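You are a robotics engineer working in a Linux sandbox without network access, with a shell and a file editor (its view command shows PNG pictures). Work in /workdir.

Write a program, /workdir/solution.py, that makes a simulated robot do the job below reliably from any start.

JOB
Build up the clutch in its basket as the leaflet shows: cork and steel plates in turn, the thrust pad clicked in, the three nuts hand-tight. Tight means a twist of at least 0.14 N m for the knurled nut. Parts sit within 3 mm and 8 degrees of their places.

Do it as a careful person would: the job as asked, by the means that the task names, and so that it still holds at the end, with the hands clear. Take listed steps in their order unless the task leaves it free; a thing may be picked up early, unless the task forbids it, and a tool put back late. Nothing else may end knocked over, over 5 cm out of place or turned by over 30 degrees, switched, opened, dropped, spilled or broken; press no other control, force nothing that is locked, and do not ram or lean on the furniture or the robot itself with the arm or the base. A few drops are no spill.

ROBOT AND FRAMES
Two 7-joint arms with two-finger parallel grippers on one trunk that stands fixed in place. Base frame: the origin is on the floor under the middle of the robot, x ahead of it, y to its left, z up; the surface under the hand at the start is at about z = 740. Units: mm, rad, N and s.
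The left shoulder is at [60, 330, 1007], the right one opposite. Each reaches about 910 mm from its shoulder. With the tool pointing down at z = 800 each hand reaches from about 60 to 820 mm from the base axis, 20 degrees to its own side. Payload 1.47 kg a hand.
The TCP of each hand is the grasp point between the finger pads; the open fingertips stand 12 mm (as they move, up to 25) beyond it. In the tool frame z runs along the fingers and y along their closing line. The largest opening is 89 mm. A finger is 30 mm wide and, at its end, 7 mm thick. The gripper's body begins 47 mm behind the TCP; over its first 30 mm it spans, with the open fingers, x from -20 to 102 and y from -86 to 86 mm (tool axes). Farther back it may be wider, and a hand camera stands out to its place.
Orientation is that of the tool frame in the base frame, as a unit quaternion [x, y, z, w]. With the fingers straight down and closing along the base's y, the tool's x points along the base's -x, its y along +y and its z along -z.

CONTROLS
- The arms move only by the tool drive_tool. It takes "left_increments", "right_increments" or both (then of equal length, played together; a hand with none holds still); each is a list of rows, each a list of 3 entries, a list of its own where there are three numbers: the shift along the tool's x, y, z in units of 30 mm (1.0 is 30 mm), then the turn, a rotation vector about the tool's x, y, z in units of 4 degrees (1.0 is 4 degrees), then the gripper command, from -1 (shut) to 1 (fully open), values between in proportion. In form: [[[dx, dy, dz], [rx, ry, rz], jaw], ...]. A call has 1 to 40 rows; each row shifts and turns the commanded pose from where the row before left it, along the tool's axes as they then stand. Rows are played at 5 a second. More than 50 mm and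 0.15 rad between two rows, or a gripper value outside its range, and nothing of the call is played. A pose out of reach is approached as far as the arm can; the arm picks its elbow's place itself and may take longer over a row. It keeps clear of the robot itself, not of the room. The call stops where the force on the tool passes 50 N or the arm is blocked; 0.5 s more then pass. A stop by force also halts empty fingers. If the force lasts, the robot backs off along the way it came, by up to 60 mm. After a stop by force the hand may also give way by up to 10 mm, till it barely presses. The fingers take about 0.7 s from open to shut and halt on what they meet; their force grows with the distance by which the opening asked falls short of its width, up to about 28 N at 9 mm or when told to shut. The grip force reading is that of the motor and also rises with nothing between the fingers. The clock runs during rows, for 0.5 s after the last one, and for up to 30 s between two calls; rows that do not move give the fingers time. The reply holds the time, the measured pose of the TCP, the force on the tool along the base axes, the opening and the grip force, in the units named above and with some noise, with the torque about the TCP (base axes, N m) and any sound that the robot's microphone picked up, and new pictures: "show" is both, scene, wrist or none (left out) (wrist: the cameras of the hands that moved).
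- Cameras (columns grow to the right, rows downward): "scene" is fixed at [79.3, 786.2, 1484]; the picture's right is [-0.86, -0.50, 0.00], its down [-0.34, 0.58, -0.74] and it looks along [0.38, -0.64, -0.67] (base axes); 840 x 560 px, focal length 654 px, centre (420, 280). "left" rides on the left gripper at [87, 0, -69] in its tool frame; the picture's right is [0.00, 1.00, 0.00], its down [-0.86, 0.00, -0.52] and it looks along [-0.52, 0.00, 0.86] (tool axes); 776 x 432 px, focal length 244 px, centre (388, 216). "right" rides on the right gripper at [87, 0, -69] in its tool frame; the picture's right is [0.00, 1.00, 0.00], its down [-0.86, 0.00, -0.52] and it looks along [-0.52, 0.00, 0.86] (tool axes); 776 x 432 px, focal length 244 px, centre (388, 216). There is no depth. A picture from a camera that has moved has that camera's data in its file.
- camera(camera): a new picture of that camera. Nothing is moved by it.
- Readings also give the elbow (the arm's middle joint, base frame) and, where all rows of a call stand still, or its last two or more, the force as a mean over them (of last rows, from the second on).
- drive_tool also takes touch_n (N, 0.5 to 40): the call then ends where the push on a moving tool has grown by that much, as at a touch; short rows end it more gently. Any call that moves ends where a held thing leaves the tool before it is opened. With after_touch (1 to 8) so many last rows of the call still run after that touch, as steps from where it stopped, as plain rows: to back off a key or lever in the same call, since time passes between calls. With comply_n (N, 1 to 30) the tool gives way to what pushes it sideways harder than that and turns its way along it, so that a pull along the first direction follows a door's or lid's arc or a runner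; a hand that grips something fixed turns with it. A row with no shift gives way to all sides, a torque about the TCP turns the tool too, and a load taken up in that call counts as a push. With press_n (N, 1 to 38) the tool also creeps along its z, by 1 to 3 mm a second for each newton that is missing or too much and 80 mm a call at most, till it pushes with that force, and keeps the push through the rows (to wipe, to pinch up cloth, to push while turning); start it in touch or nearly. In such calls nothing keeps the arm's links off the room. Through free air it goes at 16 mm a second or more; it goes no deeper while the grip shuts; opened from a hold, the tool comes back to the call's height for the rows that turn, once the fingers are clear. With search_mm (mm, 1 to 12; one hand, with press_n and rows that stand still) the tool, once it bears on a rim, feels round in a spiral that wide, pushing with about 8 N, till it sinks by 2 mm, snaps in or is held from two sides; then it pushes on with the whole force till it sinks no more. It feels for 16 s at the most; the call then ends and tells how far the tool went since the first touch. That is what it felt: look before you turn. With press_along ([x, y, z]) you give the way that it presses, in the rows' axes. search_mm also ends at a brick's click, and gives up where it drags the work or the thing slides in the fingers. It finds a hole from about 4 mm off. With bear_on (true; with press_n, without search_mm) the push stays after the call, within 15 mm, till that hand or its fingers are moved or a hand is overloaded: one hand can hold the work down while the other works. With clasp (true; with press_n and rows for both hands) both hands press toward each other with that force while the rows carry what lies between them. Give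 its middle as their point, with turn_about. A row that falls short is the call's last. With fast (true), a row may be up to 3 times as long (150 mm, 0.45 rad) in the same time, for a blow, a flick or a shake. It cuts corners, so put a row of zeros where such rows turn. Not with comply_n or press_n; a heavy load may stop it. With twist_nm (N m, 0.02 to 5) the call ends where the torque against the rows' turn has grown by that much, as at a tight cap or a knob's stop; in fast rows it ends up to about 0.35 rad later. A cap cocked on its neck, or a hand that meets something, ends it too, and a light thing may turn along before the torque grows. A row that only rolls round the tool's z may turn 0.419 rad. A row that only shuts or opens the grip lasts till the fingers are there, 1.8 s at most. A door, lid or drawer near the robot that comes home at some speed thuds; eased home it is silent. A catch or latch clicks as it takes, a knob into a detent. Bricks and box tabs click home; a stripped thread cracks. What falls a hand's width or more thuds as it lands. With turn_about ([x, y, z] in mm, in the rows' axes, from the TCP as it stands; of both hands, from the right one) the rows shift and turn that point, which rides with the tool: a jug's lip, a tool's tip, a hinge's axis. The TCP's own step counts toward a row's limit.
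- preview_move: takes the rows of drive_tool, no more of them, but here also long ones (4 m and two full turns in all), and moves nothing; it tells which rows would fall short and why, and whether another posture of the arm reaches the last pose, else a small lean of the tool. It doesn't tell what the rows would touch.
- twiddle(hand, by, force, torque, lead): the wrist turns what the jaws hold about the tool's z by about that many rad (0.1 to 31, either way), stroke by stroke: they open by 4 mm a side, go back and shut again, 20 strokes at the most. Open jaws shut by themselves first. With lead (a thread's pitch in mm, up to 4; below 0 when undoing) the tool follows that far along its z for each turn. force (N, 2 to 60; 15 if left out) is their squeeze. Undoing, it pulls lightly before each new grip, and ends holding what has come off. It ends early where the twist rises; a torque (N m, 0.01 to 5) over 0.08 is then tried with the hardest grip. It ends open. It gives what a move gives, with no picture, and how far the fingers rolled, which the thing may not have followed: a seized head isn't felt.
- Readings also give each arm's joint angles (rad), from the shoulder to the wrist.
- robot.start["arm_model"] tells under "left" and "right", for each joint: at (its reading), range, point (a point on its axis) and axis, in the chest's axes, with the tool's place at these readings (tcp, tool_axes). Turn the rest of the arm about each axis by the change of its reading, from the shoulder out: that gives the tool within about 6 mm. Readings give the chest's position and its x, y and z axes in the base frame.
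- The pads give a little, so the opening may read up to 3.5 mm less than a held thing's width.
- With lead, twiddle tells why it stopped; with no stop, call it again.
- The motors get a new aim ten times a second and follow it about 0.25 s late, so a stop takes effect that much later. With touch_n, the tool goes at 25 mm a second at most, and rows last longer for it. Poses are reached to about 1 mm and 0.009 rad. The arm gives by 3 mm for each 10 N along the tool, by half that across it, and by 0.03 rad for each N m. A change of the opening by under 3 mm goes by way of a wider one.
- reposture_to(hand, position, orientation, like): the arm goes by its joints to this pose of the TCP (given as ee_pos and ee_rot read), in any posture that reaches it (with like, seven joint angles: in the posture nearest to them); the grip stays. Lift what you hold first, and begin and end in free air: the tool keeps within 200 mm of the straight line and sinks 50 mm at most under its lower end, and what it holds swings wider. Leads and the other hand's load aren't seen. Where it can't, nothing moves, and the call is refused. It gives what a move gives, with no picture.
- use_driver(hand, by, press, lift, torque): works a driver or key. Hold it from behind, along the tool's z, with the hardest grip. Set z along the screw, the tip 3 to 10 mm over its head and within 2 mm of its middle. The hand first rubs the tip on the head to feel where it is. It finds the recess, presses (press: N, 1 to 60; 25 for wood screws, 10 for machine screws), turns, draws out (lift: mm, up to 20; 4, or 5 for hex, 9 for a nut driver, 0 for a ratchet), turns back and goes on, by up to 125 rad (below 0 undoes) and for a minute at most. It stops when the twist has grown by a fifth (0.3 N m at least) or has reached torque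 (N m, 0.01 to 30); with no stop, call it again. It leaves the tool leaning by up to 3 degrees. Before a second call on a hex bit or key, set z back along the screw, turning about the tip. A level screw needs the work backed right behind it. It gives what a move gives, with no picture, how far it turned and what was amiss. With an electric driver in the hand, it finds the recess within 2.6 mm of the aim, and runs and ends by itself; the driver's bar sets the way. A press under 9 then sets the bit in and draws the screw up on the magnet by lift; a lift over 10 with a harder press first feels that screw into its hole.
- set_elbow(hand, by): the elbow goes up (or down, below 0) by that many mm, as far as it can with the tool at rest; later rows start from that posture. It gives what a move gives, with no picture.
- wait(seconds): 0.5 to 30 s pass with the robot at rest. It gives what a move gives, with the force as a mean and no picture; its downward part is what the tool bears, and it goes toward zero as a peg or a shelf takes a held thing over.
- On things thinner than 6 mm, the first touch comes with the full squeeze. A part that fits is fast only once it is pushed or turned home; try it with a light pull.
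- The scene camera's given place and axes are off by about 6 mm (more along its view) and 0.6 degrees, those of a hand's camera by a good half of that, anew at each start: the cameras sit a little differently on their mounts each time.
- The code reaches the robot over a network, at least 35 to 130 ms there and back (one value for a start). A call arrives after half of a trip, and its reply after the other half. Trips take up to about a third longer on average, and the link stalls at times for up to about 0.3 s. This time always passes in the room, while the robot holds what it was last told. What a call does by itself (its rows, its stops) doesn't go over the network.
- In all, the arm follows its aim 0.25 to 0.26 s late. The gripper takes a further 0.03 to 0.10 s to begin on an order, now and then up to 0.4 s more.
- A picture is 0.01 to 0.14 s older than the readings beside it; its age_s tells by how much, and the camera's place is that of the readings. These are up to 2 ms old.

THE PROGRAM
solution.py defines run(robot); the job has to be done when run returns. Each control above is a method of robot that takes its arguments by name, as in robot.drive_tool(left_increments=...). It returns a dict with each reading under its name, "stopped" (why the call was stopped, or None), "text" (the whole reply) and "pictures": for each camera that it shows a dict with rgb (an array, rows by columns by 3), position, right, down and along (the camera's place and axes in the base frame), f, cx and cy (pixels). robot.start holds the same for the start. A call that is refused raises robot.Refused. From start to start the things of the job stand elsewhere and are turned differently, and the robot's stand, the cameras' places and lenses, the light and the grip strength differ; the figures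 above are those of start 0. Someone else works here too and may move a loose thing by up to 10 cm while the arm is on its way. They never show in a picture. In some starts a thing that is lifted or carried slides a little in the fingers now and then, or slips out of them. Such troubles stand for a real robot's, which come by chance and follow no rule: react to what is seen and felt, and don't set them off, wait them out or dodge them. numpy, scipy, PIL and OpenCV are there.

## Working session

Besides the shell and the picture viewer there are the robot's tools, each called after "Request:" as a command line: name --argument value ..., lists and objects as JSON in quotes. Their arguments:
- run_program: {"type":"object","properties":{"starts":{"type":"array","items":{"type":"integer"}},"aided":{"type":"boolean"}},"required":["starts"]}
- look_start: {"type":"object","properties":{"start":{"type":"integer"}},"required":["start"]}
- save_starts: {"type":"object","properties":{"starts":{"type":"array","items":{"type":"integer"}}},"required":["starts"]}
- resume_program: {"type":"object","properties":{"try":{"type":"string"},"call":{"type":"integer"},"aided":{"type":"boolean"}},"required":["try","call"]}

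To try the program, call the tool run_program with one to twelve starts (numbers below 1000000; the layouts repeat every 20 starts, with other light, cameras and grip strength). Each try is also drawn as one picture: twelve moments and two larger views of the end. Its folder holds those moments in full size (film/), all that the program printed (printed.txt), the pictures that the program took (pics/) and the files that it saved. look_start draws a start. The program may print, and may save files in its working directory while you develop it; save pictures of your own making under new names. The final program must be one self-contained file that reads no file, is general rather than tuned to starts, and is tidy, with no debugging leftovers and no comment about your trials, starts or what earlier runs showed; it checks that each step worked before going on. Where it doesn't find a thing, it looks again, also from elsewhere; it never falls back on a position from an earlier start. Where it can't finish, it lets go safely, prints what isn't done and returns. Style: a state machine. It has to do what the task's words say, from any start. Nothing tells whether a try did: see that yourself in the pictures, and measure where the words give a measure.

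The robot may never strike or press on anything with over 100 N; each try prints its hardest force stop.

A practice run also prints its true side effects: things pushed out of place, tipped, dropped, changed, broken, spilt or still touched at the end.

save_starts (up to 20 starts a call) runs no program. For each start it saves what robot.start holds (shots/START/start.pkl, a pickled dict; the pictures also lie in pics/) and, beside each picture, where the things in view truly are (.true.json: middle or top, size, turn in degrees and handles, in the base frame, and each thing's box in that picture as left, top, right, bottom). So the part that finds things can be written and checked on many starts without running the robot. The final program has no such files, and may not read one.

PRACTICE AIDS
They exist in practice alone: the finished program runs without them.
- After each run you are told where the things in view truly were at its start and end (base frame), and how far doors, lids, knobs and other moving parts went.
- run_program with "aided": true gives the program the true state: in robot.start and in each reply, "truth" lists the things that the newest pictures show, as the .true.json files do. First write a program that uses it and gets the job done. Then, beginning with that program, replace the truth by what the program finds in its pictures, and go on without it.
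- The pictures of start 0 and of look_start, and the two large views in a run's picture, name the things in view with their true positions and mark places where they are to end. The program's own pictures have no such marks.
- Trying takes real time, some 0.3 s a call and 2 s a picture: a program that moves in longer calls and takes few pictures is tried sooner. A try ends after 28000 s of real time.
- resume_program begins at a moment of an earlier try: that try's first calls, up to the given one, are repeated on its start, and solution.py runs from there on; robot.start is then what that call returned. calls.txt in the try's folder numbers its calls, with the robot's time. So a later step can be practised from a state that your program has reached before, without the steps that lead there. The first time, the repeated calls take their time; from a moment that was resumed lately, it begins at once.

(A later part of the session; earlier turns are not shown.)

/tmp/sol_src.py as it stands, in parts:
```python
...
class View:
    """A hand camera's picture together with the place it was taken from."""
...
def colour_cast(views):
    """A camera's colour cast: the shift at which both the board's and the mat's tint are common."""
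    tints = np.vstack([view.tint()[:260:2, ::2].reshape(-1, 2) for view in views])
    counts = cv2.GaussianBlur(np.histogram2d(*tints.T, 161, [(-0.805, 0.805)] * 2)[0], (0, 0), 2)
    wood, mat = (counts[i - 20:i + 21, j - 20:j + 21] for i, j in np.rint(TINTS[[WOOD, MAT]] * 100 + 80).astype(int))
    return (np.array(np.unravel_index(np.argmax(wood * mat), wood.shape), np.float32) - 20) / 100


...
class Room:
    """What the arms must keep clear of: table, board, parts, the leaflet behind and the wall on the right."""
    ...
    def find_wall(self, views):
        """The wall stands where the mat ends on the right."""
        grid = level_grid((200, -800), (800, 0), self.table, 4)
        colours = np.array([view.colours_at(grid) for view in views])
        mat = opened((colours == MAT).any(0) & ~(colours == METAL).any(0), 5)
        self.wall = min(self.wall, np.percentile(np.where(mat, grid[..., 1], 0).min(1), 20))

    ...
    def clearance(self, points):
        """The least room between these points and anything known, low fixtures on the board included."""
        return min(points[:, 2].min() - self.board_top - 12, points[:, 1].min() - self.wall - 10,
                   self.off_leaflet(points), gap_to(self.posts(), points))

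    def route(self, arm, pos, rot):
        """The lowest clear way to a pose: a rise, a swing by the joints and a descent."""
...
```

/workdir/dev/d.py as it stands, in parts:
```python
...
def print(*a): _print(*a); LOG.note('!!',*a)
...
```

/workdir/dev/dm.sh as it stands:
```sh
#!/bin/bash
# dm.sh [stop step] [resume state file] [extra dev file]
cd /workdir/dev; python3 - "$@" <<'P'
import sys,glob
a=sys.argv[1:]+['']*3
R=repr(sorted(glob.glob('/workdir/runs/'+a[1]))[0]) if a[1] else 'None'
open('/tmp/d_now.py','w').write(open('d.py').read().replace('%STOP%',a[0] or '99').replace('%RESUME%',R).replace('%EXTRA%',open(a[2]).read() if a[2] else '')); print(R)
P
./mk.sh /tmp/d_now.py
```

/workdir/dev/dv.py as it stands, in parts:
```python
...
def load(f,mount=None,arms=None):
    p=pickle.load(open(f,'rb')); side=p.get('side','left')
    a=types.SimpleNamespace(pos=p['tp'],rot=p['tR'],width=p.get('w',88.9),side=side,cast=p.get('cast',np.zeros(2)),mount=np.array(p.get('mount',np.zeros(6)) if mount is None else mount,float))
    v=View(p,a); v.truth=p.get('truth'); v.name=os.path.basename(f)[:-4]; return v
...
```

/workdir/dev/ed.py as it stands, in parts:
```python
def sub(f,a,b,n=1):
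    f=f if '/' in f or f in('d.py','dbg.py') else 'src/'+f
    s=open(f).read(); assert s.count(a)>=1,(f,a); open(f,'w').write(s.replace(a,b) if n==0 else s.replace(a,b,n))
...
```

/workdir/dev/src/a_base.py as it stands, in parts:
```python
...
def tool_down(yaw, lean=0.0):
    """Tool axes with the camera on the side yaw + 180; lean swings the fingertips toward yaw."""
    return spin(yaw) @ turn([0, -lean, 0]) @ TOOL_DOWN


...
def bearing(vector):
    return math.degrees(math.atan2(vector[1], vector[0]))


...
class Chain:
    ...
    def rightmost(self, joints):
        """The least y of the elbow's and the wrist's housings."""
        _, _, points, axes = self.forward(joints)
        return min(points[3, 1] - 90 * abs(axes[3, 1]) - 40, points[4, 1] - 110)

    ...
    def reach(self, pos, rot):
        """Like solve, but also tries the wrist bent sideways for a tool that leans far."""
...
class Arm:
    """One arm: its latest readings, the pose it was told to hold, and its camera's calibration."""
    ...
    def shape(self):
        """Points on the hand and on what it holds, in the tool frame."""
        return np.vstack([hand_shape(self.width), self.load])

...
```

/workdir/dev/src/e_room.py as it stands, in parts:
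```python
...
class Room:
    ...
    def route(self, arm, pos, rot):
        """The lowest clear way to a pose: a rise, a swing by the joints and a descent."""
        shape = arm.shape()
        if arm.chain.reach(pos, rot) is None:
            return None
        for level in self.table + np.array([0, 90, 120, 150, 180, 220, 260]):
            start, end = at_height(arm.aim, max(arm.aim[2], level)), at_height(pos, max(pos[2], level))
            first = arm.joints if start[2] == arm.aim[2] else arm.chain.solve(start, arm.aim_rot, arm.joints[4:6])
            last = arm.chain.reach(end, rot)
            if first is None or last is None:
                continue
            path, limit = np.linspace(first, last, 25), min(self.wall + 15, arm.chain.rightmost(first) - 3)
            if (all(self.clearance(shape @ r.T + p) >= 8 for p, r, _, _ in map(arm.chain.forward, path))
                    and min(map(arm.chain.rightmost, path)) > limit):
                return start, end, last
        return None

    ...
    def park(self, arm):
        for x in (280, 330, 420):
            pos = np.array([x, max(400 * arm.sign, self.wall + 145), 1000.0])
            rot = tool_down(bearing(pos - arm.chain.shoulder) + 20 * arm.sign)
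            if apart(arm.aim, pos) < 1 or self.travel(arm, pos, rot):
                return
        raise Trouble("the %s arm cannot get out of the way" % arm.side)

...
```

```bash
cd /workdir/dev; cat src/f_grips.py; sed -n 1,250p src/g_job.py
```

```text
# ---------------------------------------------------------------- choosing a grip

# A hold, in the part's frame: the first closing line's direction and the angle to the next; how far out
# along that line and how high the fingertips go, and how much higher they may stay; the level of the
# part's own flange; the width held; and the sideways offsets that leave the fingers room in the clutch.
Hold = namedtuple("Hold", "first period out height spare flange width offsets")
HOLDS = {
    WASHER: Hold(0, 15, 0, -1.5, 3, -99, 42, (0,)),
    HUB: Hold(30, 60, 0, 11, 3, 4, 67.8, (0,)),
    CORK_PLATE: Hold(0, 60, 43.6, -2.5, 3.5, -99, 22.8, (0,)),
    STEEL_PLATE: Hold(0, 60, 40.3, -2, 3, -99, 17.3, (0,)),
    PRESSURE_PLATE: Hold(-30, 120, 0, 9.5, 4, 8, 16.8, (9.5,)),
    PAD: Hold(0, 15, 0, 8, 2, -99, 16, (9.5,)),
    SPRING: Hold(0, 15, 0, 11, 3, -99, 14, (5, 0, 9.5)),
    NUT: Hold(0, 15, 0, 6, 1, -99, 19, (0,)),
}
RINGS = (CORK_PLATE, STEEL_PLATE)
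THIN = RINGS + (WASHER,)
PLAY = 13.0  # by how much the fingers stand wider than a part on their way in
Grip = namedtuple("Grip", "cost pos rot width ready grounded")
LEANS = np.arange(-78, 41, 2)
UPS_IN_TOOL = np.array([tool_down(0, lean)[2] for lean in LEANS])


def toppled(kind, pose):
    return kind in SMALL and pose.tilt > 12


def set_downs(kind, held, width):
    """The leans at which a held small part touches down first, as (its tilt, lean, TCP height), best first."""
    lowest = UPS_IN_TOOL @ held.point(UP * kind.height / 2) - extent(kind, held.axis[None], -UPS_IN_TOOL)[0]
    tips, *links = finger_shape(width)
    clear = (((tips @ UPS_IN_TOOL.T).min(0) > lowest + 0.5)
             & ((np.vstack(links + [BODY]) @ UPS_IN_TOOL.T).min(0) > lowest + 9))
    upright = np.clip(UPS_IN_TOOL @ held.axis, -1, 1)
    tilts = np.degrees(np.arccos(upright if kind is PAD else np.abs(upright)))
    return sorted(zip(tilts[clear], LEANS[clear], -lowest[clear]))


def doubtful(room, views, points):
    """The share of the points through which no view shows bare board or mat."""
    colours = np.array([view.colours_at(points) for view in views])
    free = (colours == MAT).any(0) | ((colours == WOOD).any(0) & (points[:, 2] > room.board_top))
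    return 1 - free.mean()


def find_grips(room, posts, views, kind, pose):
    """All grips on a part that leave the hand clear, the best first."""
    frame, hold = pose, HOLDS[kind]
    if toppled(kind, pose):
        frame = Pose(pose.point(UP * (10.5 if kind is PAD else kind.height / 2)), spin(bearing(pose.axis) + 90))
        hold = Hold(0, 15 if pose.tilt > 168 else 180, 0, -4.5, 2.5, -99, hold.width, ())
    offsets = (0,) if kind in RINGS + (HUB,) else (0, 5, -5, 9.5, -9.5, 12, -12)
    hand = np.vstack([hand_shape(hold.width), hand_shape(hold.width + PLAY)])
    tip = finger_shape(hold.width + PLAY)[0]
    tips = both_sides(tip[tip[:, 2] == tip[:, 2].max()])
    posts, grips = [post for post in posts if apart(post.centre, pose.pos) < 250], []
    for angle, side, lean, offset in itertools.product(
            range(hold.first, hold.first + 360, hold.period), (90, -90), (0, 12, -12, 24, -24, 36, -36), offsets):
        if offset < 0 and hold.period == 15:
            continue
        rot = frame.rot @ tool_down(angle + side, lean)
        pos = (frame.point(heading(angle) * hold.out + UP * hold.height)
               - rot @ (offset * np.sign(side), 0, tip_length(hold.width)))
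        points = hand @ rot.T + pos
        sunk = (room.ground(points) + 1 - points[:, 2]).max()
        lift = max(0, sunk, hold.flange + 1.5 - ((points - frame.pos) @ frame.axis).min())
        grounded = kind in THIN and sunk > 1
        if lift > hold.spare + grounded:
            continue
        pos, points = pos + lift * frame.axis, points + lift * frame.axis
        gap = min(gap_to(posts, points), room.off_leaflet(points) + 3)
        if gap < 0:
            continue
        ready = lean == 0 and offset in hold.offsets
        cost = (hold.offsets.index(offset) if ready else 20 + abs(offset) / 6) + abs(lean) / 4 + max(0, 8 - gap)
        if kind not in (HUB, PRESSURE_PLATE):
            cost += 150 * doubtful(room, views, tips @ rot.T + pos)
        if kind in THIN:
            cost += 8 * abs(rot[:, 1] @ room.board.rot[:, 1])
        if kind in SMALL and not ready:
            ways = set_downs(kind, pose.within(pos, rot), hold.width)
            cost += ways[0][0] if ways else math.inf
        if cost < math.inf:
            grips.append(Grip(cost + 3 * lift * (kind in THIN), pos, rot, hold.width, ready, grounded))
    return sorted(grips, key=lambda grip: grip.cost)


def face_points(kind, pose):
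    """Points on the face of a part that shows from above."""
    if toppled(kind, pose):
        return pose.point(arc(4, kind.height * 0.6, 0)[:, :3])
    level = kind.height - 1 if HOLDS[kind].flange < 0 else HOLDS[kind].flange
    return pose.point(arc(0.82 * kind.outer, level, 0, gap=1)[:, :3])


def outline_points(kind, pose):
    """Points round a part, for keeping it clear while it is carried."""
    return np.vstack([pose.point(arc(kind.outer + 6 * (kind is CORK_PLATE), z, 0, gap=8)[:, :3])
                      for z in (0, kind.height)])


# ---------------------------------------------------------------- the clutch

STEPS = [WASHER, HUB] + [CORK_PLATE, STEEL_PLATE] * 3 + [CORK_PLATE, PRESSURE_PLATE, PAD] + [SPRING] * 3 + [NUT] * 3
# heights over the board: of each step's seat, of the tight spots on the way there, and of the approach
SEATS = [33.6, 37.4, 40.4, 43.2, 45, 47.8, 49.6, 52.4, 54.2, 57, 67.5] + [65] * 3 + [91] * 3
GATES = {WASHER: (50,), HUB: (67, 58), CORK_PLATE: (68,), STEEL_PLATE: (67,), PRESSURE_PLATE: (98, 85),
         PAD: (79.5,), SPRING: (98,), NUT: (98,)}
HOVER = 112.0
NUT_HOME = 84.1
TIGHT = 0.2  # N m
STUD_ENDS = repeat(3, arc(2.85, 57.6, 13, centre=(STUD_RING, 0), gap=0.5), post(STUD_RING, 3, 52, 57), first=60)


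class Clutch:
    """The assembly so far: how many steps are done, and how the basket and the hub stand."""

    def __init__(self):
        self.done = 0
        self.basket = self.hub = None

    @property
    def next_kind(self):
        return STEPS[self.done]

    def count(self, kind):
        return STEPS[:self.done].count(kind)

    def centre(self, height):
        return self.basket.pos + UP * height

    def stud(self, index):
        return self.hub.point(heading(60 + 120 * index) * STUD_RING)

    def posts(self):
        """The assembly as the hands pass it by."""
        return [Post(self.basket.pos, 60, self.centre(66)[2])] + [
            Post(self.basket.pos, 31, self.centre(97)[2])] * (self.done > 0)

    def inner_posts(self):
        """What stands in the fingers' way within the assembly, the place of the next part left out."""
        posts = []
        for index in range(3 * self.count(HUB)):
            if self.next_kind not in (SPRING, NUT) or index != self.count(self.next_kind):
                posts.append(Post(self.stud(index), 9.5 if index < self.count(NUT) else 4, self.centre(96)[2]))
                posts += [Post(self.stud(index), 7, self.centre(85)[2])] * (index < self.count(SPRING))
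        return posts + [Post(self.basket.pos, 8.4, self.centre(82.5)[2])] * self.count(PAD)

    def seat(self, step):
        """The pose in which a step's part fits."""
        kind, place = STEPS[step], self.centre(SEATS[step])
        if kind in (SPRING, NUT):
            place = at_height(self.stud(STEPS[:step].count(kind)), place[2])
        return Pose(place, (self.hub if kind in (STEEL_PLATE, PRESSURE_PLATE) else self.basket).rot)

    def seats(self):
        """All poses in which the next part fits."""
        kind, seat = self.next_kind, self.seat(self.done)
        period = 10 if kind in SMALL + (WASHER,) else MODELS[kind].period
        return [Pose(seat.pos, spin(seat.yaw + angle)) for angle in range(0, 360, period)]

    def shows(self, views, step):
        """Tells whether the colour of a step's part shows on its seat."""
        points = face_points(STEPS[step], self.seat(step))
        return np.any([view.colours_at(points) == STEPS[step].colour for view in views], axis=0).mean() > 0.4

    def has_next(self, views):
        """Tells whether the next part is in; a metal part is known by hiding the coloured one beneath."""
        if self.next_kind.colour != METAL:
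            return self.shows(views, self.done)
        return not self.shows(views, self.done - (3 if self.next_kind is NUT else 1))

    def follow(self, views, done):
        """Measures the basket and the hub anew; tells whether they stand near where they were."""
        basket, share = fit(views, RIM, self.basket, (3, 2, 1.5))
        if share < 0.45 or apart(basket.pos, self.basket.pos) > 3:
            return False
        self.basket = Pose(at_height(basket.pos, self.basket.pos[2]), basket.rot)
        if HUB not in STEPS[:done]:
            return True
        edges = STUD_ENDS if PRESSURE_PLATE in STEPS[:done] else np.vstack([DRUM, STUDS])
        guess = Pose(self.centre(SEATS[1]), (self.hub or self.basket).rot)
        hub, share = fit(views, edges, scan(views, edges, guess, spins(-12, 12.1, 1)), (2, 1.5))
        if share < 0.3 or np.linalg.norm(hub.pos - guess.pos) > 3:
            return False
        self.hub = hub
        return True


# ---------------------------------------------------------------- the job

PATIENCE = 8  # troubles borne within one step
DETOURS = 10  # times that a part may be put down within one step


class Job:
    """A state machine: each state is a method that returns the next state."""

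    def __init__(self, robot):
        self.robot = robot
        self.left, self.right = Arm(robot, "left"), Arm(robot, "right")
        self.room, self.clutch = Room(self.right.chain.rightmost(self.right.joints) - 20), Clutch()
        self.arm = self.left
        self.part = self.pose = self.held = self.grip = self.goal = self.seat_index = None
        self.views, self.stands, self.blocked = [], [], []
        self.troubles = self.detours = 0

    def run(self):
        state = self.overview
        while state:
            try:
                state = state()
            except (Trouble, self.robot.Refused) as trouble:
                print("Trouble:", trouble)
                self.troubles += 1
                state = (self.recover if self.troubles <= PATIENCE
                         else self.give_up if self.troubles <= PATIENCE + 3 else None)
        missing = [kind.name for kind in STEPS[self.clutch.done:]]
        print("Not fitted: " + ", ".join(missing) if missing else "The clutch is built up.")

    def use(self, arm):
        """Gives the table to one arm."""
        if arm is not self.arm:
            self.room.park(self.arm)
        self.arm = arm

    def arm_for(self, pos):
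        left, right = (apart(pos, arm.chain.shoulder) for arm in (self.left, self.right))
        return self.left if (left < 680 and pos[1] > -165) or left < right else self.right

    # ------------------------------------------------------------ getting to know the table

    def overview(self):
        view = self.right.look()
        self.right.cast = colour_cast([view])
        self.room.find_wall([view])
        self.room.travel(self.right, self.right.aim, self.right.aim_rot)
        self.room.park(self.right)
        place = np.array([380.0 + 20 * self.troubles, 100.0, 1050.0])
        if not self.room.travel(self.left, place, tool_down(0)):
            raise Trouble("the left hand cannot get over the table")
        view = self.left.look()
        self.left.cast = colour_cast([view])
        self.room.chart([view])
        return self.survey

    def survey(self):
        room, clutch, self.views = self.room, self.clutch, []
        shift, stops = (0, 0, -60, 60)[self.troubles % 4], 3 + (self.troubles > 1)
        for arm, lines in ((self.left, (0, 200, 380)), (self.right, (-190, -390))):
            self.use(arm)
            arm.set_opening(FULL_OPEN)
            self.views += sweep(room, arm, room.board.pos[1] + shift + np.array(lines), stops)
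        room.chart(self.views)
        for view, (centre, radius, top) in itertools.product(self.views, room.fixed):
            view.paint(view.colours, centre + np.vstack([arc(radius, z, 0)[:, :3] for z in (20, top - centre[2])]),
                       HIDDEN)
        wanted = [BASKET] * (clutch.basket is None) + STEPS[clutch.done:]
        room.parts = find_parts(room, self.views, wanted, 0.4 if self.troubles < 2 else 0.25)
        return self.calibrate if clutch.basket is None else self.choose

    def calibrate(self):
        plates = [part for part in self.room.parts if part.kind is STEEL_PLATE]
        plates.sort(key=lambda part: max(apart(part.pos, arm.chain.shoulder) for arm in (self.left, self.right)))
        for arm in (self.right, self.left):
            if not arm.mount.any():
                self.use(arm)
                if not any(calibrate(self.room, arm, plate) for plate in plates):
                    raise Trouble("the %s camera could not be calibrated" % arm.side)
        for view in self.views:
            view.remount(view.arm.mount)
        self.room.chart(self.views)
        return self.find_basket

    def find_basket(self):
        part = next((part for part in self.room.parts if part.kind is BASKET), None)
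        if part is None:
            raise Trouble("the basket is not in sight")
        self.use(self.left)
        part.pos = at_height(part.pos, self.room.board_top)
        views = self.room.circle(self.left, part.pos + UP * 55, 145)
        basket, share = measure_large(views, BASKET, part.pos) if len(views) > 1 else (None, 0)
        if share < 0.5:
            self.room.failures.append(part)
            raise Trouble("the basket could not be measured")
        if key_contrast(views, basket) < 0:
            basket = basket.moved((0, 0, 0, 60))
        self.room.parts.remove(part)
        self.room.table = basket.pos[2] - BOARD_HEIGHT
        self.clutch.basket, self.troubles = basket, 0
        self.room.fixed = self.clutch.posts()
        return self.choose

    # ------------------------------------------------------------ taking a part

    def choose(self):
        if self.clutch.done == len(STEPS):
            return self.withdraw
        parts = [part for part in self.room.parts if part.kind is self.clutch.next_kind]
        if not parts:
            raise Trouble("no %s is in sight" % self.clutch.next_kind.name)
        self.part = min(parts, key=lambda part: (self.room.doubt(part), apart(part.pos, self.left.chain.shoulder)))
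        return self.examine

    def fail_part(self, why):
        self.room.failures.append(Part(self.part.kind, self.part.pos))
        raise Trouble("the %s %s" % (self.part.kind.name, why))

    def examine(self):
        part, kind, doubt = self.part, self.part.kind, self.room.doubt(self.part)
        self.use(self.arm_for(part.pos))
        self.arm.set_opening(FULL_OPEN)
        middle, self.pose, self.blocked = part.pos + UP * kind.height / 2, None, []
        stand = (135, 0.7) if kind in SMALL else (145, 0.36)
        self.views = self.room.circle(self.arm, middle, *stand, sides=(30, 120, 240, 330) if doubt else (60, 180, 300))
        if len(self.views) > 1 and kind in SMALL:
            self.pose = measure_small(self.views, kind, middle, np.array([self.room.table, self.room.board_top]))
        elif len(self.views) > 1:
            pose, share = measure_large(self.views, kind, part.pos)
            self.pose = pose if share > 0.45 else None
        if self.pose is None:
            self.fail_part("is not where it was seen")
        part.pos = self.pose.point(UP * kind.height / 2) - UP * kind.height / 2
        return self.approach

    def approach(self):
        arm, kind = self.arm, self.part.kind
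        for grip in find_grips(self.room, self.room.posts(self.part), self.views, kind, self.pose):
            if any(np.linalg.norm(turn_of(rot.T @ grip.rot)) < 25 for rot in self.blocked):
                continue
            if arm.chain.reach(grip.pos, grip.rot) is None:
                continue
            if any(self.room.travel(arm, grip.pos + UP * rise, grip.rot) for rise in (30, 50, 75, 100)):
                face = face_points(kind, self.pose)
                before = min(doubtful(self.room, [view], face) for view in self.views)
                if doubtful(self.room, [arm.look()], face) < before - 0.35:
                    raise Trouble("the %s has been moved" % kind.name)
                self.grip = grip
                return self.grasp
        self.fail_part("offers no grip within reach")

    def grasp(self):
        arm, grip, kind, above = self.arm, self.grip, self.part.kind, self.arm.aim
        arm.set_opening(grip.width + PLAY)
        near = grip.pos + UP * min(above[2] - grip.pos[2], 8 if kind in THIN else 16)
        if arm.feel(near) < 1.5:
            arm.settle(near, within=1.2)
            arm.feel(grip.pos)
        if arm.pos[2] > grip.pos[2] + 1.5 + HOLDS[kind].spare / 3:
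```

```bash
cd /workdir/dev; sed -n 251,520p src/g_job.py; cat dbg.py d.py xb.py
```

```text
            arm.move(above)
            arm.set_opening(FULL_OPEN)
            self.blocked.append(grip.rot)
            if len(self.blocked) > 2:
                self.fail_part("leaves the fingers no room")
            return self.approach
        arm.settle(grip.pos, within=0.7, tries=3)
        if grip.grounded:
            arm.feel(grip.pos - UP * 4, force=2)
        arm.set_opening(0, rows=2)
        held = self.pose.within(arm.pos, arm.rot)
        out = math.copysign(HOLDS[kind].out, held.pos[1])
        self.held = Pose(held.pos + (0, out - held.point(UP * kind.height / 2)[1], 0), held.rot)
        if not (self.holding() and arm.move(grip.pos + UP * 8, step=4) and self.holding()):
            arm.feel(grip.pos)
            self.let_go(above[2])
            self.fail_part("did not stay in the fingers")
        arm.load = outline_points(kind, self.held)
        self.room.parts.remove(self.part)
        level = self.pose.pos[2] if self.pose.tilt < 4 else self.room.ground(self.part.pos)
        self.stands.append(Part(kind, at_height(self.part.pos, level)))
        arm.move(at_height(above, max(above[2], grip.pos[2] + 40)), step=15)
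        self.check_hold()
        return self.carry if grip.ready and arm is self.left else self.set_down

    def holding(self):
        return self.held is not None and -4.5 < self.arm.width - self.grip.width < 2.5

    def check_hold(self):
        if not self.holding():
            raise Trouble("the %s has slipped out of the fingers" % self.part.kind.name)

    def let_go(self, rise):
        arm = self.arm
        arm.set_opening(self.grip.width + 7, rows=3)
        self.held, arm.load = None, np.zeros((0, 3))
        arm.move(arm.aim + UP * 6, step=3)
        arm.move(at_height(arm.aim, max(rise, arm.aim[2])), step=15)

    # ------------------------------------------------------------ putting it where it can be taken well

    def free_spots(self):
        """Places where the held part can lie: the stands that parts were taken from, the handiest first."""
        room, kind, spots = self.room, self.part.kind, []
        for stand in self.stands:
            raised = stand.kind not in SMALL and 5 < stand.pos[2] - room.board_top < 11
            if kind in SMALL and raised and stand.kind is not WASHER:
                spots.append(at_height(stand.pos, room.board_top))
            elif stand.kind is kind or (raised and stand.kind.outer == kind.outer):
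                spots.append(stand.pos)
        spots = [spot for spot in spots if gap_to(room.posts(), spot[None]) > kind.outer + 8]
        return sorted(spots, key=lambda spot: (
            kind in THIN and spot[2] < room.board_top + 5, self.arm_for(spot) is not self.left,
            kind in SMALL and room.off_board(spot) > -40, abs(apart(spot, self.left.chain.shoulder) - 520)))

    def set_down(self):
        arm, room, kind, held = self.arm, self.room, self.part.kind, self.held
        middle = held.point(UP * kind.height / 2)
        if kind in SMALL:
            turns = [(tool_down(yaw, lean), height) for _, lean, height in set_downs(kind, held, self.grip.width)[::2]
                     for yaw in range(0, 360, 15)]
        else:
            turns = [(spin(yaw) @ held.rot.T, -(held.rot.T @ held.pos)[2]) for yaw in range(0, 360, 15)]
            turns.sort(key=lambda pair: abs(pair[0][1, 1]))
        spots = self.free_spots()
        for group, (rot, height) in itertools.product((spots[:4], spots[4:]), turns):
            for spot in group:
                pos = at_height(spot - rot @ middle, spot[2] + height)
                points = arm.shape() @ rot.T + pos
                if min(gap_to(room.posts(), points), room.off_leaflet(points)) < 8:
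                    continue
                if arm.chain.reach(pos, rot) is not None and room.travel(arm, pos + UP * 30, rot):
                    self.part.pos, self.goal = spot, pos
                    return self.put
        raise Trouble("there is no place to put the %s down" % kind.name)

    def put(self):
        self.check_hold()
        self.arm.feel(self.goal - UP * 5, force=2)
        self.let_go(self.goal[2] + 45)
        self.room.parts.append(self.part)
        self.detours += 1
        return self.examine if self.detours < DETOURS and self.troubles <= PATIENCE else self.withdraw

    # ------------------------------------------------------------ fitting it

    def tool_for(self, seat):
        """The tool's pose that puts the held part on a seat."""
        rot = seat.rot @ self.held.rot.T
        return seat.pos - rot @ self.held.pos, rot

    def carry(self):
        arm, clutch, kind, options = self.left, self.clutch, self.part.kind, []
        fingers = hand_shape(self.grip.width + 4)
        for index, seat in enumerate(clutch.seats()):
            pos, rot = self.tool_for(seat)
            pos = pos + UP * (GATES[kind][0] - SEATS[clutch.done]) * (kind in RINGS)
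            joints = arm.chain.reach(pos, rot)
            if joints is not None:
                points = fingers @ rot.T + pos
                gap = min(gap_to(clutch.inner_posts(), points), self.room.off_leaflet(points) - 10, 4)
                options.append((0.3 * abs(joints[6]) - gap, index, pos, rot))
        for _, self.seat_index, pos, rot in sorted(options, key=lambda option: option[0]):
            above = at_height(pos, clutch.centre(HOVER)[2] - (rot @ self.held.pos)[2])
            if self.room.travel(arm, above, rot):
                return self.sight_in
        raise Trouble("the %s cannot be brought over the basket" % kind.name)

    def sight_in(self):
        arm, kind = self.left, self.part.kind
        self.check_hold()
        view = arm.look()
        if kind in SMALL:
            return self.lower
        guess = self.held.beyond(view.tool_pos, view.tool_rot)
        pose, share = measure_held(view, kind, guess)
        if share < 0.35:
            return self.set_down
        self.held = pose.within(view.tool_pos, view.tool_rot)
        arm.load = outline_points(kind, self.held)
        if pose.tilt > 10:
            return self.set_down
        return self.lower

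    def lower(self):
        arm, clutch, kind = self.left, self.clutch, self.part.kind
        pos, rot = self.tool_for(clutch.seats()[self.seat_index])
        arm.settle(at_height(pos, arm.aim[2]), rot, within=1.5)
        for gate in GATES[kind]:
            near = pos + UP * (gate - SEATS[clutch.done])
            if arm.feel(near) > 1.5:
                break
            arm.settle(near, within=0.8 if kind is CORK_PLATE else 0.5)
        self.check_hold()
        if kind not in RINGS:
            self.goal = pos
            return self.click_in if kind is PAD else self.seat
        if arm.pos[2] > near[2] + 4:
            raise Trouble("the %s does not reach the basket" % kind.name)
        self.let_go(clutch.centre(HOVER + 25)[2])
        return self.tamp

    def seat(self):
        arm, clutch, kind, goal = self.left, self.clutch, self.part.kind, self.goal
        for way in (lambda: arm.feel(goal - UP * 2.5, force=4),
                    lambda: arm.feel(goal - UP * 2.5, force=6),
                    lambda: arm.press(10, [arm.row()] * 2, search_mm=3),
                    lambda: arm.wiggle(8, clutch.seat(clutch.done).pos, 6, 1)):
            way()
            self.check_hold()
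            if arm.pos[2] < goal[2] + 1.5:
                break
        else:
            raise Trouble("the %s stays %.0f mm over its seat" % (kind.name, arm.pos[2] - goal[2]))
        if kind is NUT:
            return self.screw_on
        if kind is HUB:
            clutch.hub = self.held.beyond(arm.pos, arm.rot)
        self.let_go(clutch.centre(HOVER + 25)[2])
        return self.inspect

    def tamp(self):
        """Presses a plate home with both fingertips, turning it to and fro if it hangs."""
        arm, clutch, kind = self.left, self.clutch, self.clutch.next_kind
        arm.opening = 28 if kind is WASHER else 72
        face = max(HOLDS[kind].flange, kind.height * (kind in THIN))
        goal = clutch.centre(SEATS[clutch.done] + face + tip_length(arm.opening))
        arm.settle(at_height(goal, arm.aim[2]), tool_down(bearing(-arm.aim_rot[:, 0])), within=1.2)
        arm.feel(goal - UP * 2, force=4)
        for angle in (4, 12, 32, None):
            if arm.pos[2] < goal[2] + 1.5:
                break
            if angle is None:
                raise Trouble("the %s stays %.0f mm over its seat" % (kind.name, arm.pos[2] - goal[2]))
            arm.wiggle(5, goal, angle, 1.5)
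        arm.move(clutch.centre(HOVER + 25), step=15)
        return self.inspect

    def click_in(self):
        arm = self.left
        snapped = arm.press(25, [arm.row()] * 2, search_mm=3)
        self.check_hold()
        if not snapped and arm.pos[2] > self.goal[2] + 3:
            raise Trouble("the thrust pad does not find its hole")
        self.let_go(self.clutch.centre(HOVER + 25)[2])
        return self.inspect if snapped else self.press_pad

    def press_pad(self):
        """Pushes on the pad's head with the fingers shut."""
        arm, clutch = self.left, self.clutch
        goal = clutch.centre(SEATS[clutch.done] + PAD.height + tip_length(0))
        arm.set_opening(0)
        arm.settle(at_height(goal, arm.aim[2]), tool_down(bearing(-arm.aim_rot[:, 0])))
        arm.feel(goal - UP * 2)
        if not arm.press(34, [arm.row()] * 15) and arm.pos[2] > goal[2] + 1:
            raise Trouble("the thrust pad does not click in")
        arm.move(clutch.centre(HOVER + 25), step=15)
        return self.inspect

    def screw_on(self):
        arm, seat = self.left, self.clutch.seat(self.clutch.done)
        lowest = self.clutch.centre(NUT_HOME + HOLDS[NUT].height - 0.5 + tip_length(19))[2]
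        self.held, arm.load, stops = None, np.zeros((0, 3)), 0
        for _ in range(8):
            arm.read(self.robot.twiddle(hand="left", by=25, force=15, torque=TIGHT, lead=1))
            stops = stops + 1 if "rose to the torque" in arm.text else 0
            arm.opening = arm.width
            arm.rest()
            if stops == 2:
                self.let_go(self.clutch.centre(HOVER + 25)[2])
                return self.inspect
            arm.settle(at_height(seat.pos, max(arm.pos[2], lowest)), tool_down(bearing(-arm.rot[:, 0])), tries=2)
        raise Trouble("the nut does not come tight")

    def inspect(self):
        clutch = self.clutch
        self.left.set_opening(FULL_OPEN)
        views = self.room.circle(self.left, clutch.centre(65), 140, sides=(90, 270))
        if len(views) < 2 or not clutch.follow(views, clutch.done + 1):
            raise Trouble("the clutch does not stand as it should")
        if not clutch.has_next(views):
            raise Trouble("the %s is not on its seat" % clutch.next_kind.name)
        clutch.done += 1
        self.troubles = self.detours = 0
        self.room.fixed = clutch.posts()
        return self.choose

    # ------------------------------------------------------------ when something has gone wrong

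    def rise(self):
        arm = self.arm
        arm.rest()
        if not self.holding():
            arm.set_opening(max(arm.opening, arm.width + 7))
            self.held, arm.load = None, np.zeros((0, 3))
        arm.move(at_height(arm.aim, max(arm.aim[2], self.room.board_top + HOVER + 30)), step=15)

    def recover(self):
        self.rise()
        if self.holding():
            return self.carry if self.troubles % 2 and self.grip.ready and self.arm is self.left else self.set_down
        if self.clutch.done == len(STEPS):
            return self.withdraw
        if self.clutch.basket is None:
            return self.survey if self.room.board_size.any() else self.overview
        near = self.arm is self.left and apart(self.left.pos, self.clutch.basket.pos) < 110
        return self.search_clutch if near else self.survey

    def search_clutch(self):
        clutch, kind = self.clutch, self.clutch.next_kind
        self.left.set_opening(FULL_OPEN)
        self.views = self.room.circle(self.left, clutch.centre(65), 140)
        if len(self.views) > 1 and clutch.has_next(self.views):
            return {PAD: self.press_pad, SPRING: self.inspect, NUT: self.inspect}.get(kind, self.tamp)
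        return self.survey

    def give_up(self):
        self.rise()
        return self.set_down if self.holding() else self.withdraw

    def withdraw(self):
        self.room.park(self.arm)


def run(robot):
    Job(robot).run()


# ======================= dev only =======================
import pickle, os
class Logged:
    def __init__(s,r): s.r=r; s.start=r.start; s.Refused=r.Refused; s.n=0; s.f=open('log.txt','w'); s.truth=None
    def note(s,*a):
        s.f.write('# '+' '.join(str(np.round(np.array(x,float),2).tolist()).replace(', ',',') if isinstance(x,(np.ndarray,float)) else str(x) for x in a)+'\n'); s.f.flush()
    def __getattr__(s,name):
        def call(**k):
            try: o=getattr(s.r,name)(**k)
            except s.Refused as e:
                s.f.write(f'REFUSED {name} {e}\n'); s.f.flush(); raise
            s.n+=1; s.truth=o.get('truth')
            h='right' if ('right_increments' in k or 'right' in (k.get('hand'),k.get('camera'))) else 'left'
            kk={a:(len(b) if 'incr' in a else b) for a,b in k.items() if a not in('like','position','orientation')}
            line=f'{s.n} {name} {kk}'
            if h+'_ee_pos' in o and name!='camera':
                e=Rotation.from_matrix(Rotation.from_quat(o[h+'_ee_rot']).as_matrix()@TOOL_DOWN.T).as_euler('ZYX',degrees=True).round(1)+0
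                line+=f" t{o['t']} p{o[h+'_ee_pos']} ypr{e.tolist()} f{o[h+'_wrist_force']} w{o[h+'_gripper_width']}"
                if h=='right': line+=f" el{o['right_elbow'][1]:.0f} j{np.round(o['right_joint angles'][:3],1).tolist()}"
            ex=[l for l in o['text'].split('\n') if l.strip() and not l.startswith(('left_','right_','chest','t:','left joints','right joints','hardest','stops so'))]
            ex=' | '.join(ex).replace("the force on the tool changed by as much as was asked; the commanded pose now lies on the row's line, as far along as the tool got",'TOUCH')
            s.f.write(line.replace("'",'').replace('_increments','').replace('drive_tool','drv').replace(', ',',')+(' | '+ex if name!='camera' and ex else '')+'\n'); s.f.flush()
            return o
        return call
def keep(view,name,truth=None):
    pickle.dump(dict(view.picture,tp=view.tool_pos,tR=view.tool_rot,w=view.opening,side=view.arm.side,mount=view.arm.mount,cast=view.arm.cast,truth=truth),open(name+'.pkl','wb'))
_look=Arm.look
def look(self):
    v=_look(self); v.n=self.robot.n; keep(v,f'v{v.n:04d}',self.robot.truth); return v
Arm.look=look

import time, functools, traceback
STOP=%STOP%; RESUME=%RESUME%
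def _wrap(owner,name,show):
    g=owner if isinstance(owner,dict) else None
    f=g[name] if g else getattr(owner,name)
    @functools.wraps(f)
    def w(*a,**k):
        r=f(*a,**k); LOG.note(name,*show(r,a)); return r
    if g: g[name]=w
    else: setattr(owner,name,w)
def P(p): return 'None' if p is None else '%s yaw %.1f tilt %.1f'%(np.round(p.pos,1).tolist(),p.yaw,p.tilt)
_wrap(globals(),'measure_large',lambda r,a:(a[1].name,P(r[0]),r[1]))
_wrap(globals(),'measure_small',lambda r,a:(a[1].name,P(r)))
_wrap(globals(),'calibrate',lambda r,a:(r,a[1].mount))
_wrap(globals(),'find_parts',lambda r,a:([(p.kind.name[:4],int(p.pos[0]),int(p.pos[1])) for p in r],))
_wrap(Clutch,'follow',lambda r,a:(r,P(a[0].basket),P(a[0].hub)))
_wrap(globals(),'measure_held',lambda r,a:(a[1].name,(r[0].pos-a[2].pos)@a[0].tool_rot,turn_of(r[0].rot@a[2].rot.T)@a[0].tool_rot,r[1]))
import re
_m=re.search(r'start(\d+)',os.getcwd()); START=int(_m[1]) if _m else -1
_so=Arm.set_opening
def _so2(self,opening,rows=1):
    _so(self,opening,rows)
    if opening==0: LOG.note('grasp-pic'); self.look()
Arm.set_opening=_so2
class Pk(pickle.Pickler):
    def persistent_id(s,o):
        if o is LOG: return 'robot'
        if isinstance(o,Kind): return 'K'+o.name
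        if isinstance(o,View): return 'view'
        if isinstance(o,Pose): return ('pose',o.pos.tolist(),o.rot.tolist())
        if isinstance(o,Post): return ('post',o.centre.tolist(),float(o.radius),float(o.top))
        if isinstance(o,Grip): return ('grip',float(o.cost),o.pos.tolist(),o.rot.tolist(),o.width,bool(o.ready),bool(o.grounded))
        if isinstance(o,type) and o.__name__ in ('Job','Arm','Chain','Room','Clutch','Part'): return 'C'+o.__name__
class Up(pickle.Unpickler):
    def persistent_load(s,i):
        if i=='robot': return LOG
        if i=='view': return None
        if i[0]=='pose': return Pose(np.array(i[1]),np.array(i[2]))
        if i[0]=='post': return Post(np.array(i[1]),i[2],i[3])
        if i[0]=='grip': return Grip(i[1],np.array(i[2]),np.array(i[3]),i[4],i[5],i[6])
        if i[0]=='K': return [k for k in KINDS if k.name==i[1:]][0]
        return globals()[i[1:]]
def _state(name):
    f=getattr(Job,name)
    @functools.wraps(f)
    def w(self,*a,**k):
        if name=='choose' and self.clutch.done>=STOP: return None
        extra=''
        if name=='grasp': g=self.grip; extra='cost %.1f ready %s grounded %s'%(g.cost,g.ready,g.grounded)
        LOG.note('==',name,'step',self.clutch.done,'call',LOG.n,extra)
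        if name not in ('overview',):
            with open('st%04d_%s.pk'%(LOG.n,name),'wb') as fh: Pk(fh).dump(self)
        return f(self,*a,**k)
    setattr(Job,name,w)
for _n,_f in list(vars(Job).items()):
    if callable(_f) and _f.__code__.co_argcount==1 and not _n.startswith('_') and _n not in ('run','holding','check_hold','free_spots','rise'): _state(_n)
_print=print
def print(*a): _print(*a); LOG.note('!!',*a)
%EXTRA%
def run(robot):
    global LOG
    LOG=Logged(robot)
    if RESUME:
        old=Up(open(RESUME,'rb')).load(); job=Job(LOG)
        for k,v in vars(old).items(): setattr(job,k,v)
        LOG.n=int(RESUME.split('/st')[-1][:4]); job.overview=getattr(job,RESUME.split('/st')[-1][5:-3]); job.views=[]
    else: job=Job(LOG)
    try: job.run()
    except Exception: LOG.note('!! CRASH',traceback.format_exc()); raise
if START==5:
    STOP=4
    _carry=Job.carry; _fs=Job.free_spots; N={}
    def carry(self):
        k=self.part.kind
        if k in THIN:
            N[k]=N.get(k,0)+1
            v=self.left.look(); measure_held(v,k,self.held.beyond(v.tool_pos,v.tool_rot))
            if N[k]<=3: return self.set_down
        return _carry(self)
    def free_spots(self):
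        if self.part.kind is WASHER: return [np.array([450,560,self.room.table])]
        return [s.pos for s in self.stands if s.kind is HUB]
    Job.carry=carry; Job.free_spots=free_spots
```

```bash
cd /workdir/dev; cat dv.py ed.py; nproc; ls /workdir/runs | tail -30; ls /workdir/shots/4 /workdir/shots/4/pics
```

```text
import sys,glob,pickle,types,importlib.util,os,time
import numpy as np, cv2
src=''.join(open(f).read() for f in sorted(glob.glob('/workdir/dev/src/*.py')))
open('/tmp/sol_src.py','w').write(src)
exec(compile(src,'/tmp/sol_src.py','exec'))
np.set_printoptions(suppress=True,linewidth=200,precision=2)
CAST={}
def load(f,mount=None,arms=None):
    p=pickle.load(open(f,'rb')); side=p.get('side','left')
    a=types.SimpleNamespace(pos=p['tp'],rot=p['tR'],width=p.get('w',88.9),side=side,cast=p.get('cast',np.zeros(2)),mount=np.array(p.get('mount',np.zeros(6)) if mount is None else mount,float))
    v=View(p,a); v.truth=p.get('truth'); v.name=os.path.basename(f)[:-4]; return v
def mont(ims,cols,f='/workdir/v/a.png'):
    H=max(i.shape[0] for i in ims); W=max(i.shape[1] for i in ims)
    ims=[cv2.copyMakeBorder(i,0,H-i.shape[0]+2,0,W-i.shape[1]+2,0) for i in ims]
    while len(ims)%cols: ims.append(np.zeros_like(ims[0]))
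    cv2.imwrite(f,np.vstack([np.hstack(ims[i:i+cols]) for i in range(0,len(ims),cols)]))
def bgr(v): return np.ascontiguousarray(v.rgb[:,:,::-1])
def label(im,t): cv2.putText(im,str(t),(3,12),0,0.42,(0,255,255),1); return im
def crop(v,c,half=60,sc=3,pts=None,text=None,gamma=1.0):
    u0=v.project(np.array(c,float)); M=np.array([[sc,0,half*sc-sc*u0[0]],[0,sc,half*sc-sc*u0[1]]])
    im=cv2.warpAffine(bgr(v),M,(int(2*half*sc),int(2*half*sc)),flags=cv2.INTER_CUBIC)
    if gamma!=1: im=(255*(im/255.)**gamma).astype(np.uint8)
    if pts is not None:
        for u in v.project(pts):
            q=(u-u0)*sc+half*sc; cv2.circle(im,(int(q[0]*16),int(q[1]*16)),8,(0,255,0),-1,cv2.LINE_AA,4)
    return label(im,v.name if text is None else text)

PAL=np.array([(90,140,180),(70,110,50),(200,200,200),(0,220,255),(0,0,255),(255,80,0),(40,70,150),(0,0,0)],np.uint8)
def data(d): return pickle.load(open(d+'/index.pkl','rb'))
def views_of(d,name,k=0):
    idx,T=data(d); M=pickle.load(open('/workdir/dev/mounts.pkl','rb')); out=[]
    for a,t,ns in idx:
        if a==name and ns:
            V=[load(f'{d}/v{n:04d}.pkl') for n in ns]
            for v in V: v.arm.mount=M[d,v.arm.side]; v.remount(v.arm.mount)
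            out.append((t,V))
    return out
def truth_pose(t): return Pose(np.array([*t['centre'][:2],t['foot_top_z'][0]],float),spin(t['yaw']))
def offs(V,pose,parts,reach=2):
    for nm,m in parts.items():
        o=[];S=[]
        for v in V:
            u,n,c=edge_pixels(v,m,pose); off,st=find_edges(v,v.shades,u,n,reach); X,W=edge_points(v,m,pose)
            d=np.cross(W,UP) if not m[:,7].any() else np.sign(m[:,7:])*unit(np.cross(W,v.place-X))
            k=((v.project(X+d)-u)*n).sum(1); o+=list((off/k)[c&(st>4)]); S+=list(st[c])
        if o: print('  %s %.2f (iqr %.2f, n %d/%d, st %.0f)'%(nm,np.median(o),np.subtract(*np.percentile(o,[75,25])),len(o),len(S),np.median(S)),end='')
    print()
def over(v,model,pose,half=110,sc=2.3,c=None,**k):
    u,n,ok=edge_pixels(v,model,pose); return crop(v,pose.point(model[:,:3].mean(0)) if c is None else c,half,sc,edge_points(v,model,pose)[0][ok],**k)
def sub(f,a,b,n=1):
    f=f if '/' in f or f in('d.py','dbg.py') else 'src/'+f
    s=open(f).read(); assert s.count(a)>=1,(f,a); open(f,'w').write(s.replace(a,b) if n==0 else s.replace(a,b,n))
def between(f,a,b,new):
    """replace from a up to (not including) b"""
    f='src/'+f; s=open(f).read(); i=s.index(a); j=s.index(b,i+1); open(f,'w').write(s[:i]+new+s[j:])
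2
009_start0
010_start0
011_start20
011_start21
012_start27
012_start35
013_start1
013_start15
013_start7
013_start8
014_start1
014_start15
014_start7
014_start8
015_start5
016_start5
017_start5
018_start5
019_start20
019_start21
019_start22
019_start24
019_start27
019_start28
019_start30
019_start31
019_start35
019_start36
019_start39
019_start5
/workdir/shots/4:
pics
start.pkl

/workdir/shots/4/pics:
000_left.json
000_left.png
000_left.true.json
000_right.json
000_right.png
000_right.true.json
000_scene.json
000_scene.png
000_scene.true.json
```

View /workdir/start0/pics/000_scene.png

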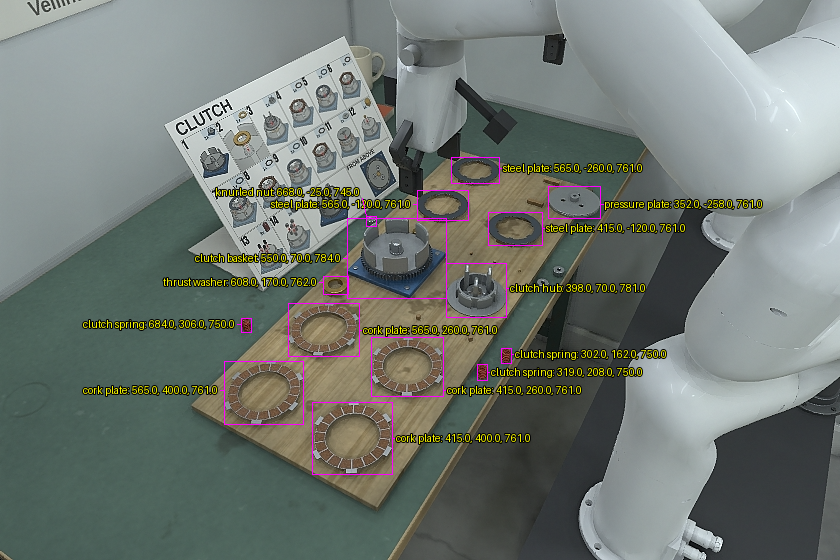

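```bash
cd /workdir/dev; cat > w4.py <<'E'
from dv import *
class Rb: pass
for s in (2,4,10,16,5):
    st=pickle.load(open(f'/workdir/shots/{s}/start.pkl','rb')); rb=Rb(); rb.start=st
    arm=Arm(rb,'right'); r=Room(arm.chain.rightmost(arm.joints)-20); w0=r.wall
    v=View(st['pictures']['right'],arm); arm.cast=colour_cast([v]); r.find_wall([v])
    rt=r.route(arm,arm.aim,arm.aim_rot)
    print(s,'w0 %.0f wall %.0f'%(w0,r.wall),arm.aim,rt is not None)
    if rt: arm.joints=rt[2]
    for x in (280,330,420):
      for dy in (145,175):
        pos=np.array([x,max(-400,r.wall+dy),1000.]); rot=tool_down(bearing(pos-arm.chain.shoulder)-20)
        j=arm.chain.reach(pos,rot)
        if j is None: print('  ',x,dy,'unreachable'); continue
        path=np.linspace(arm.joints,j,25); sh=arm.shape()
        print('  ',x,dy,r.route(arm,pos,rot) is not None,'rm %.0f'%min(map(arm.chain.rightmost,path)),'cl %.0f'%min(r.clearance(sh@R.T+p) for p,R,_,_ in map(arm.chain.forward,path)),j)
E
python3 w4.py
```

```text
2 w0 -464 wall -472 [ 447.1 -119.1 1005.2] True
   280 145 unreachable
   280 175 unreachable
   330 145 False rm -460 cl 48 [ 0.   -0.73  0.01  2.56  0.01  1.31 -2.8 ]
   330 175 True rm -455 cl 77 [ 0.   -0.73  0.09  2.56  0.07  1.31 -2.86]
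   420 145 False rm -460 cl 48 [ 0.   -0.39  0.01  2.33  0.    1.2  -2.8 ]
   420 175 True rm -456 cl 77 [ 0.   -0.39  0.08  2.33  0.03  1.2  -2.82]
4 w0 -476 wall -484 [ 382.8  -82.7 1107.3] True
   280 145 unreachable
   280 175 unreachable
   330 145 True rm -454 cl 49 [-0.03 -0.73  0.    2.56  0.    1.31 -2.79]
   330 175 True rm -457 cl 78 [ 0.   -0.73  0.06  2.56  0.04  1.31 -2.84]
   420 145 True rm -458 cl 49 [-0.03 -0.39  0.    2.33  0.    1.2  -2.79]
   420 175 True rm -457 cl 78 [ 0.   -0.39  0.05  2.33  0.02  1.2  -2.81]
10 w0 -489 wall -489 [ 379.4  -97.2 1090.6] True
   280 145 unreachable
   280 175 unreachable
   330 145 True rm -452 cl 50 [-0.05 -0.73  0.    2.56 -0.    1.31 -2.79]
   330 175 True rm -458 cl 78 [ 0.   -0.73  0.05  2.56  0.03  1.31 -2.83]
   420 145 True rm -457 cl 49 [-0.04 -0.39  0.    2.33 -0.    1.2  -2.79]
   420 175 True rm -458 cl 78 [ 0.   -0.39  0.04  2.33  0.02  1.2  -2.81]
16 w0 -464 wall -488 [ 448.3 -115.  1037.5] True
   280 145 unreachable
   280 175 unreachable
   330 145 True rm -455 cl 50 [-0.05 -0.73  0.    2.56 -0.    1.31 -2.79]
   330 175 True rm -457 cl 78 [ 0.   -0.73  0.05  2.56  0.03  1.31 -2.83]
   420 145 True rm -458 cl 49 [-0.04 -0.39  0.    2.33 -0.    1.2  -2.79]
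   420 175 True rm -458 cl 78 [ 0.   -0.39  0.04  2.33  0.02  1.2  -2.81]
5 w0 -577 wall -580 [ 344.  -187.4 1108.7] True
   280 145 True rm -487 cl 92 [-0.31 -0.9   0.    2.64 -0.    1.39 -2.79]
   280 175 True rm -487 cl 92 [-0.31 -0.9   0.    2.64 -0.    1.39 -2.79]
   330 145 True rm -491 cl 90 [-0.25 -0.7   0.    2.54 -0.    1.3  -2.79]
   330 175 True rm -491 cl 90 [-0.25 -0.7   0.    2.54 -0.    1.3  -2.79]
   420 145 True rm -495 cl 88 [-0.19 -0.37  0.    2.31 -0.    1.2  -2.79]
   420 175 True rm -495 cl 88 [-0.19 -0.37  0.    2.31 -0.    1.2  -2.79]
```

```bash
cd /workdir/dev; python3 - <<'E'
from ed import *
sub('e_room.py','self.wall + 145','self.wall + 175')
sub('e_room.py','min(self.wall + 15,','min(self.wall + 8,')
E
./dm.sh 4 '' xb.py; python3 lint.py
```

```text
None
unused tint in colours
unused rows in repeat
unused own in outline_images
unused key in key_contrast
unused first in key_contrast
unused across in extent
unused frame in grazing_planes
unused narrow in fit_outline
unused seat in seats
unused points in shows
unused radius in survey
undefined LOG in w
undefined LOG in _so2
undefined LOG in persistent_id
undefined LOG in persistent_load
undefined LOG in w
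undefined LOG in print
undefined LOG in run
unused globals {'_fs', 'run', 'time'}
unused methods {'persistent_id', '__getattr__', 'persistent_load', '__init__'}
undefined self. set()
long [1582, 1593, 1596, 1597, 1598, 1602, 1624, 1639, 1663]
```

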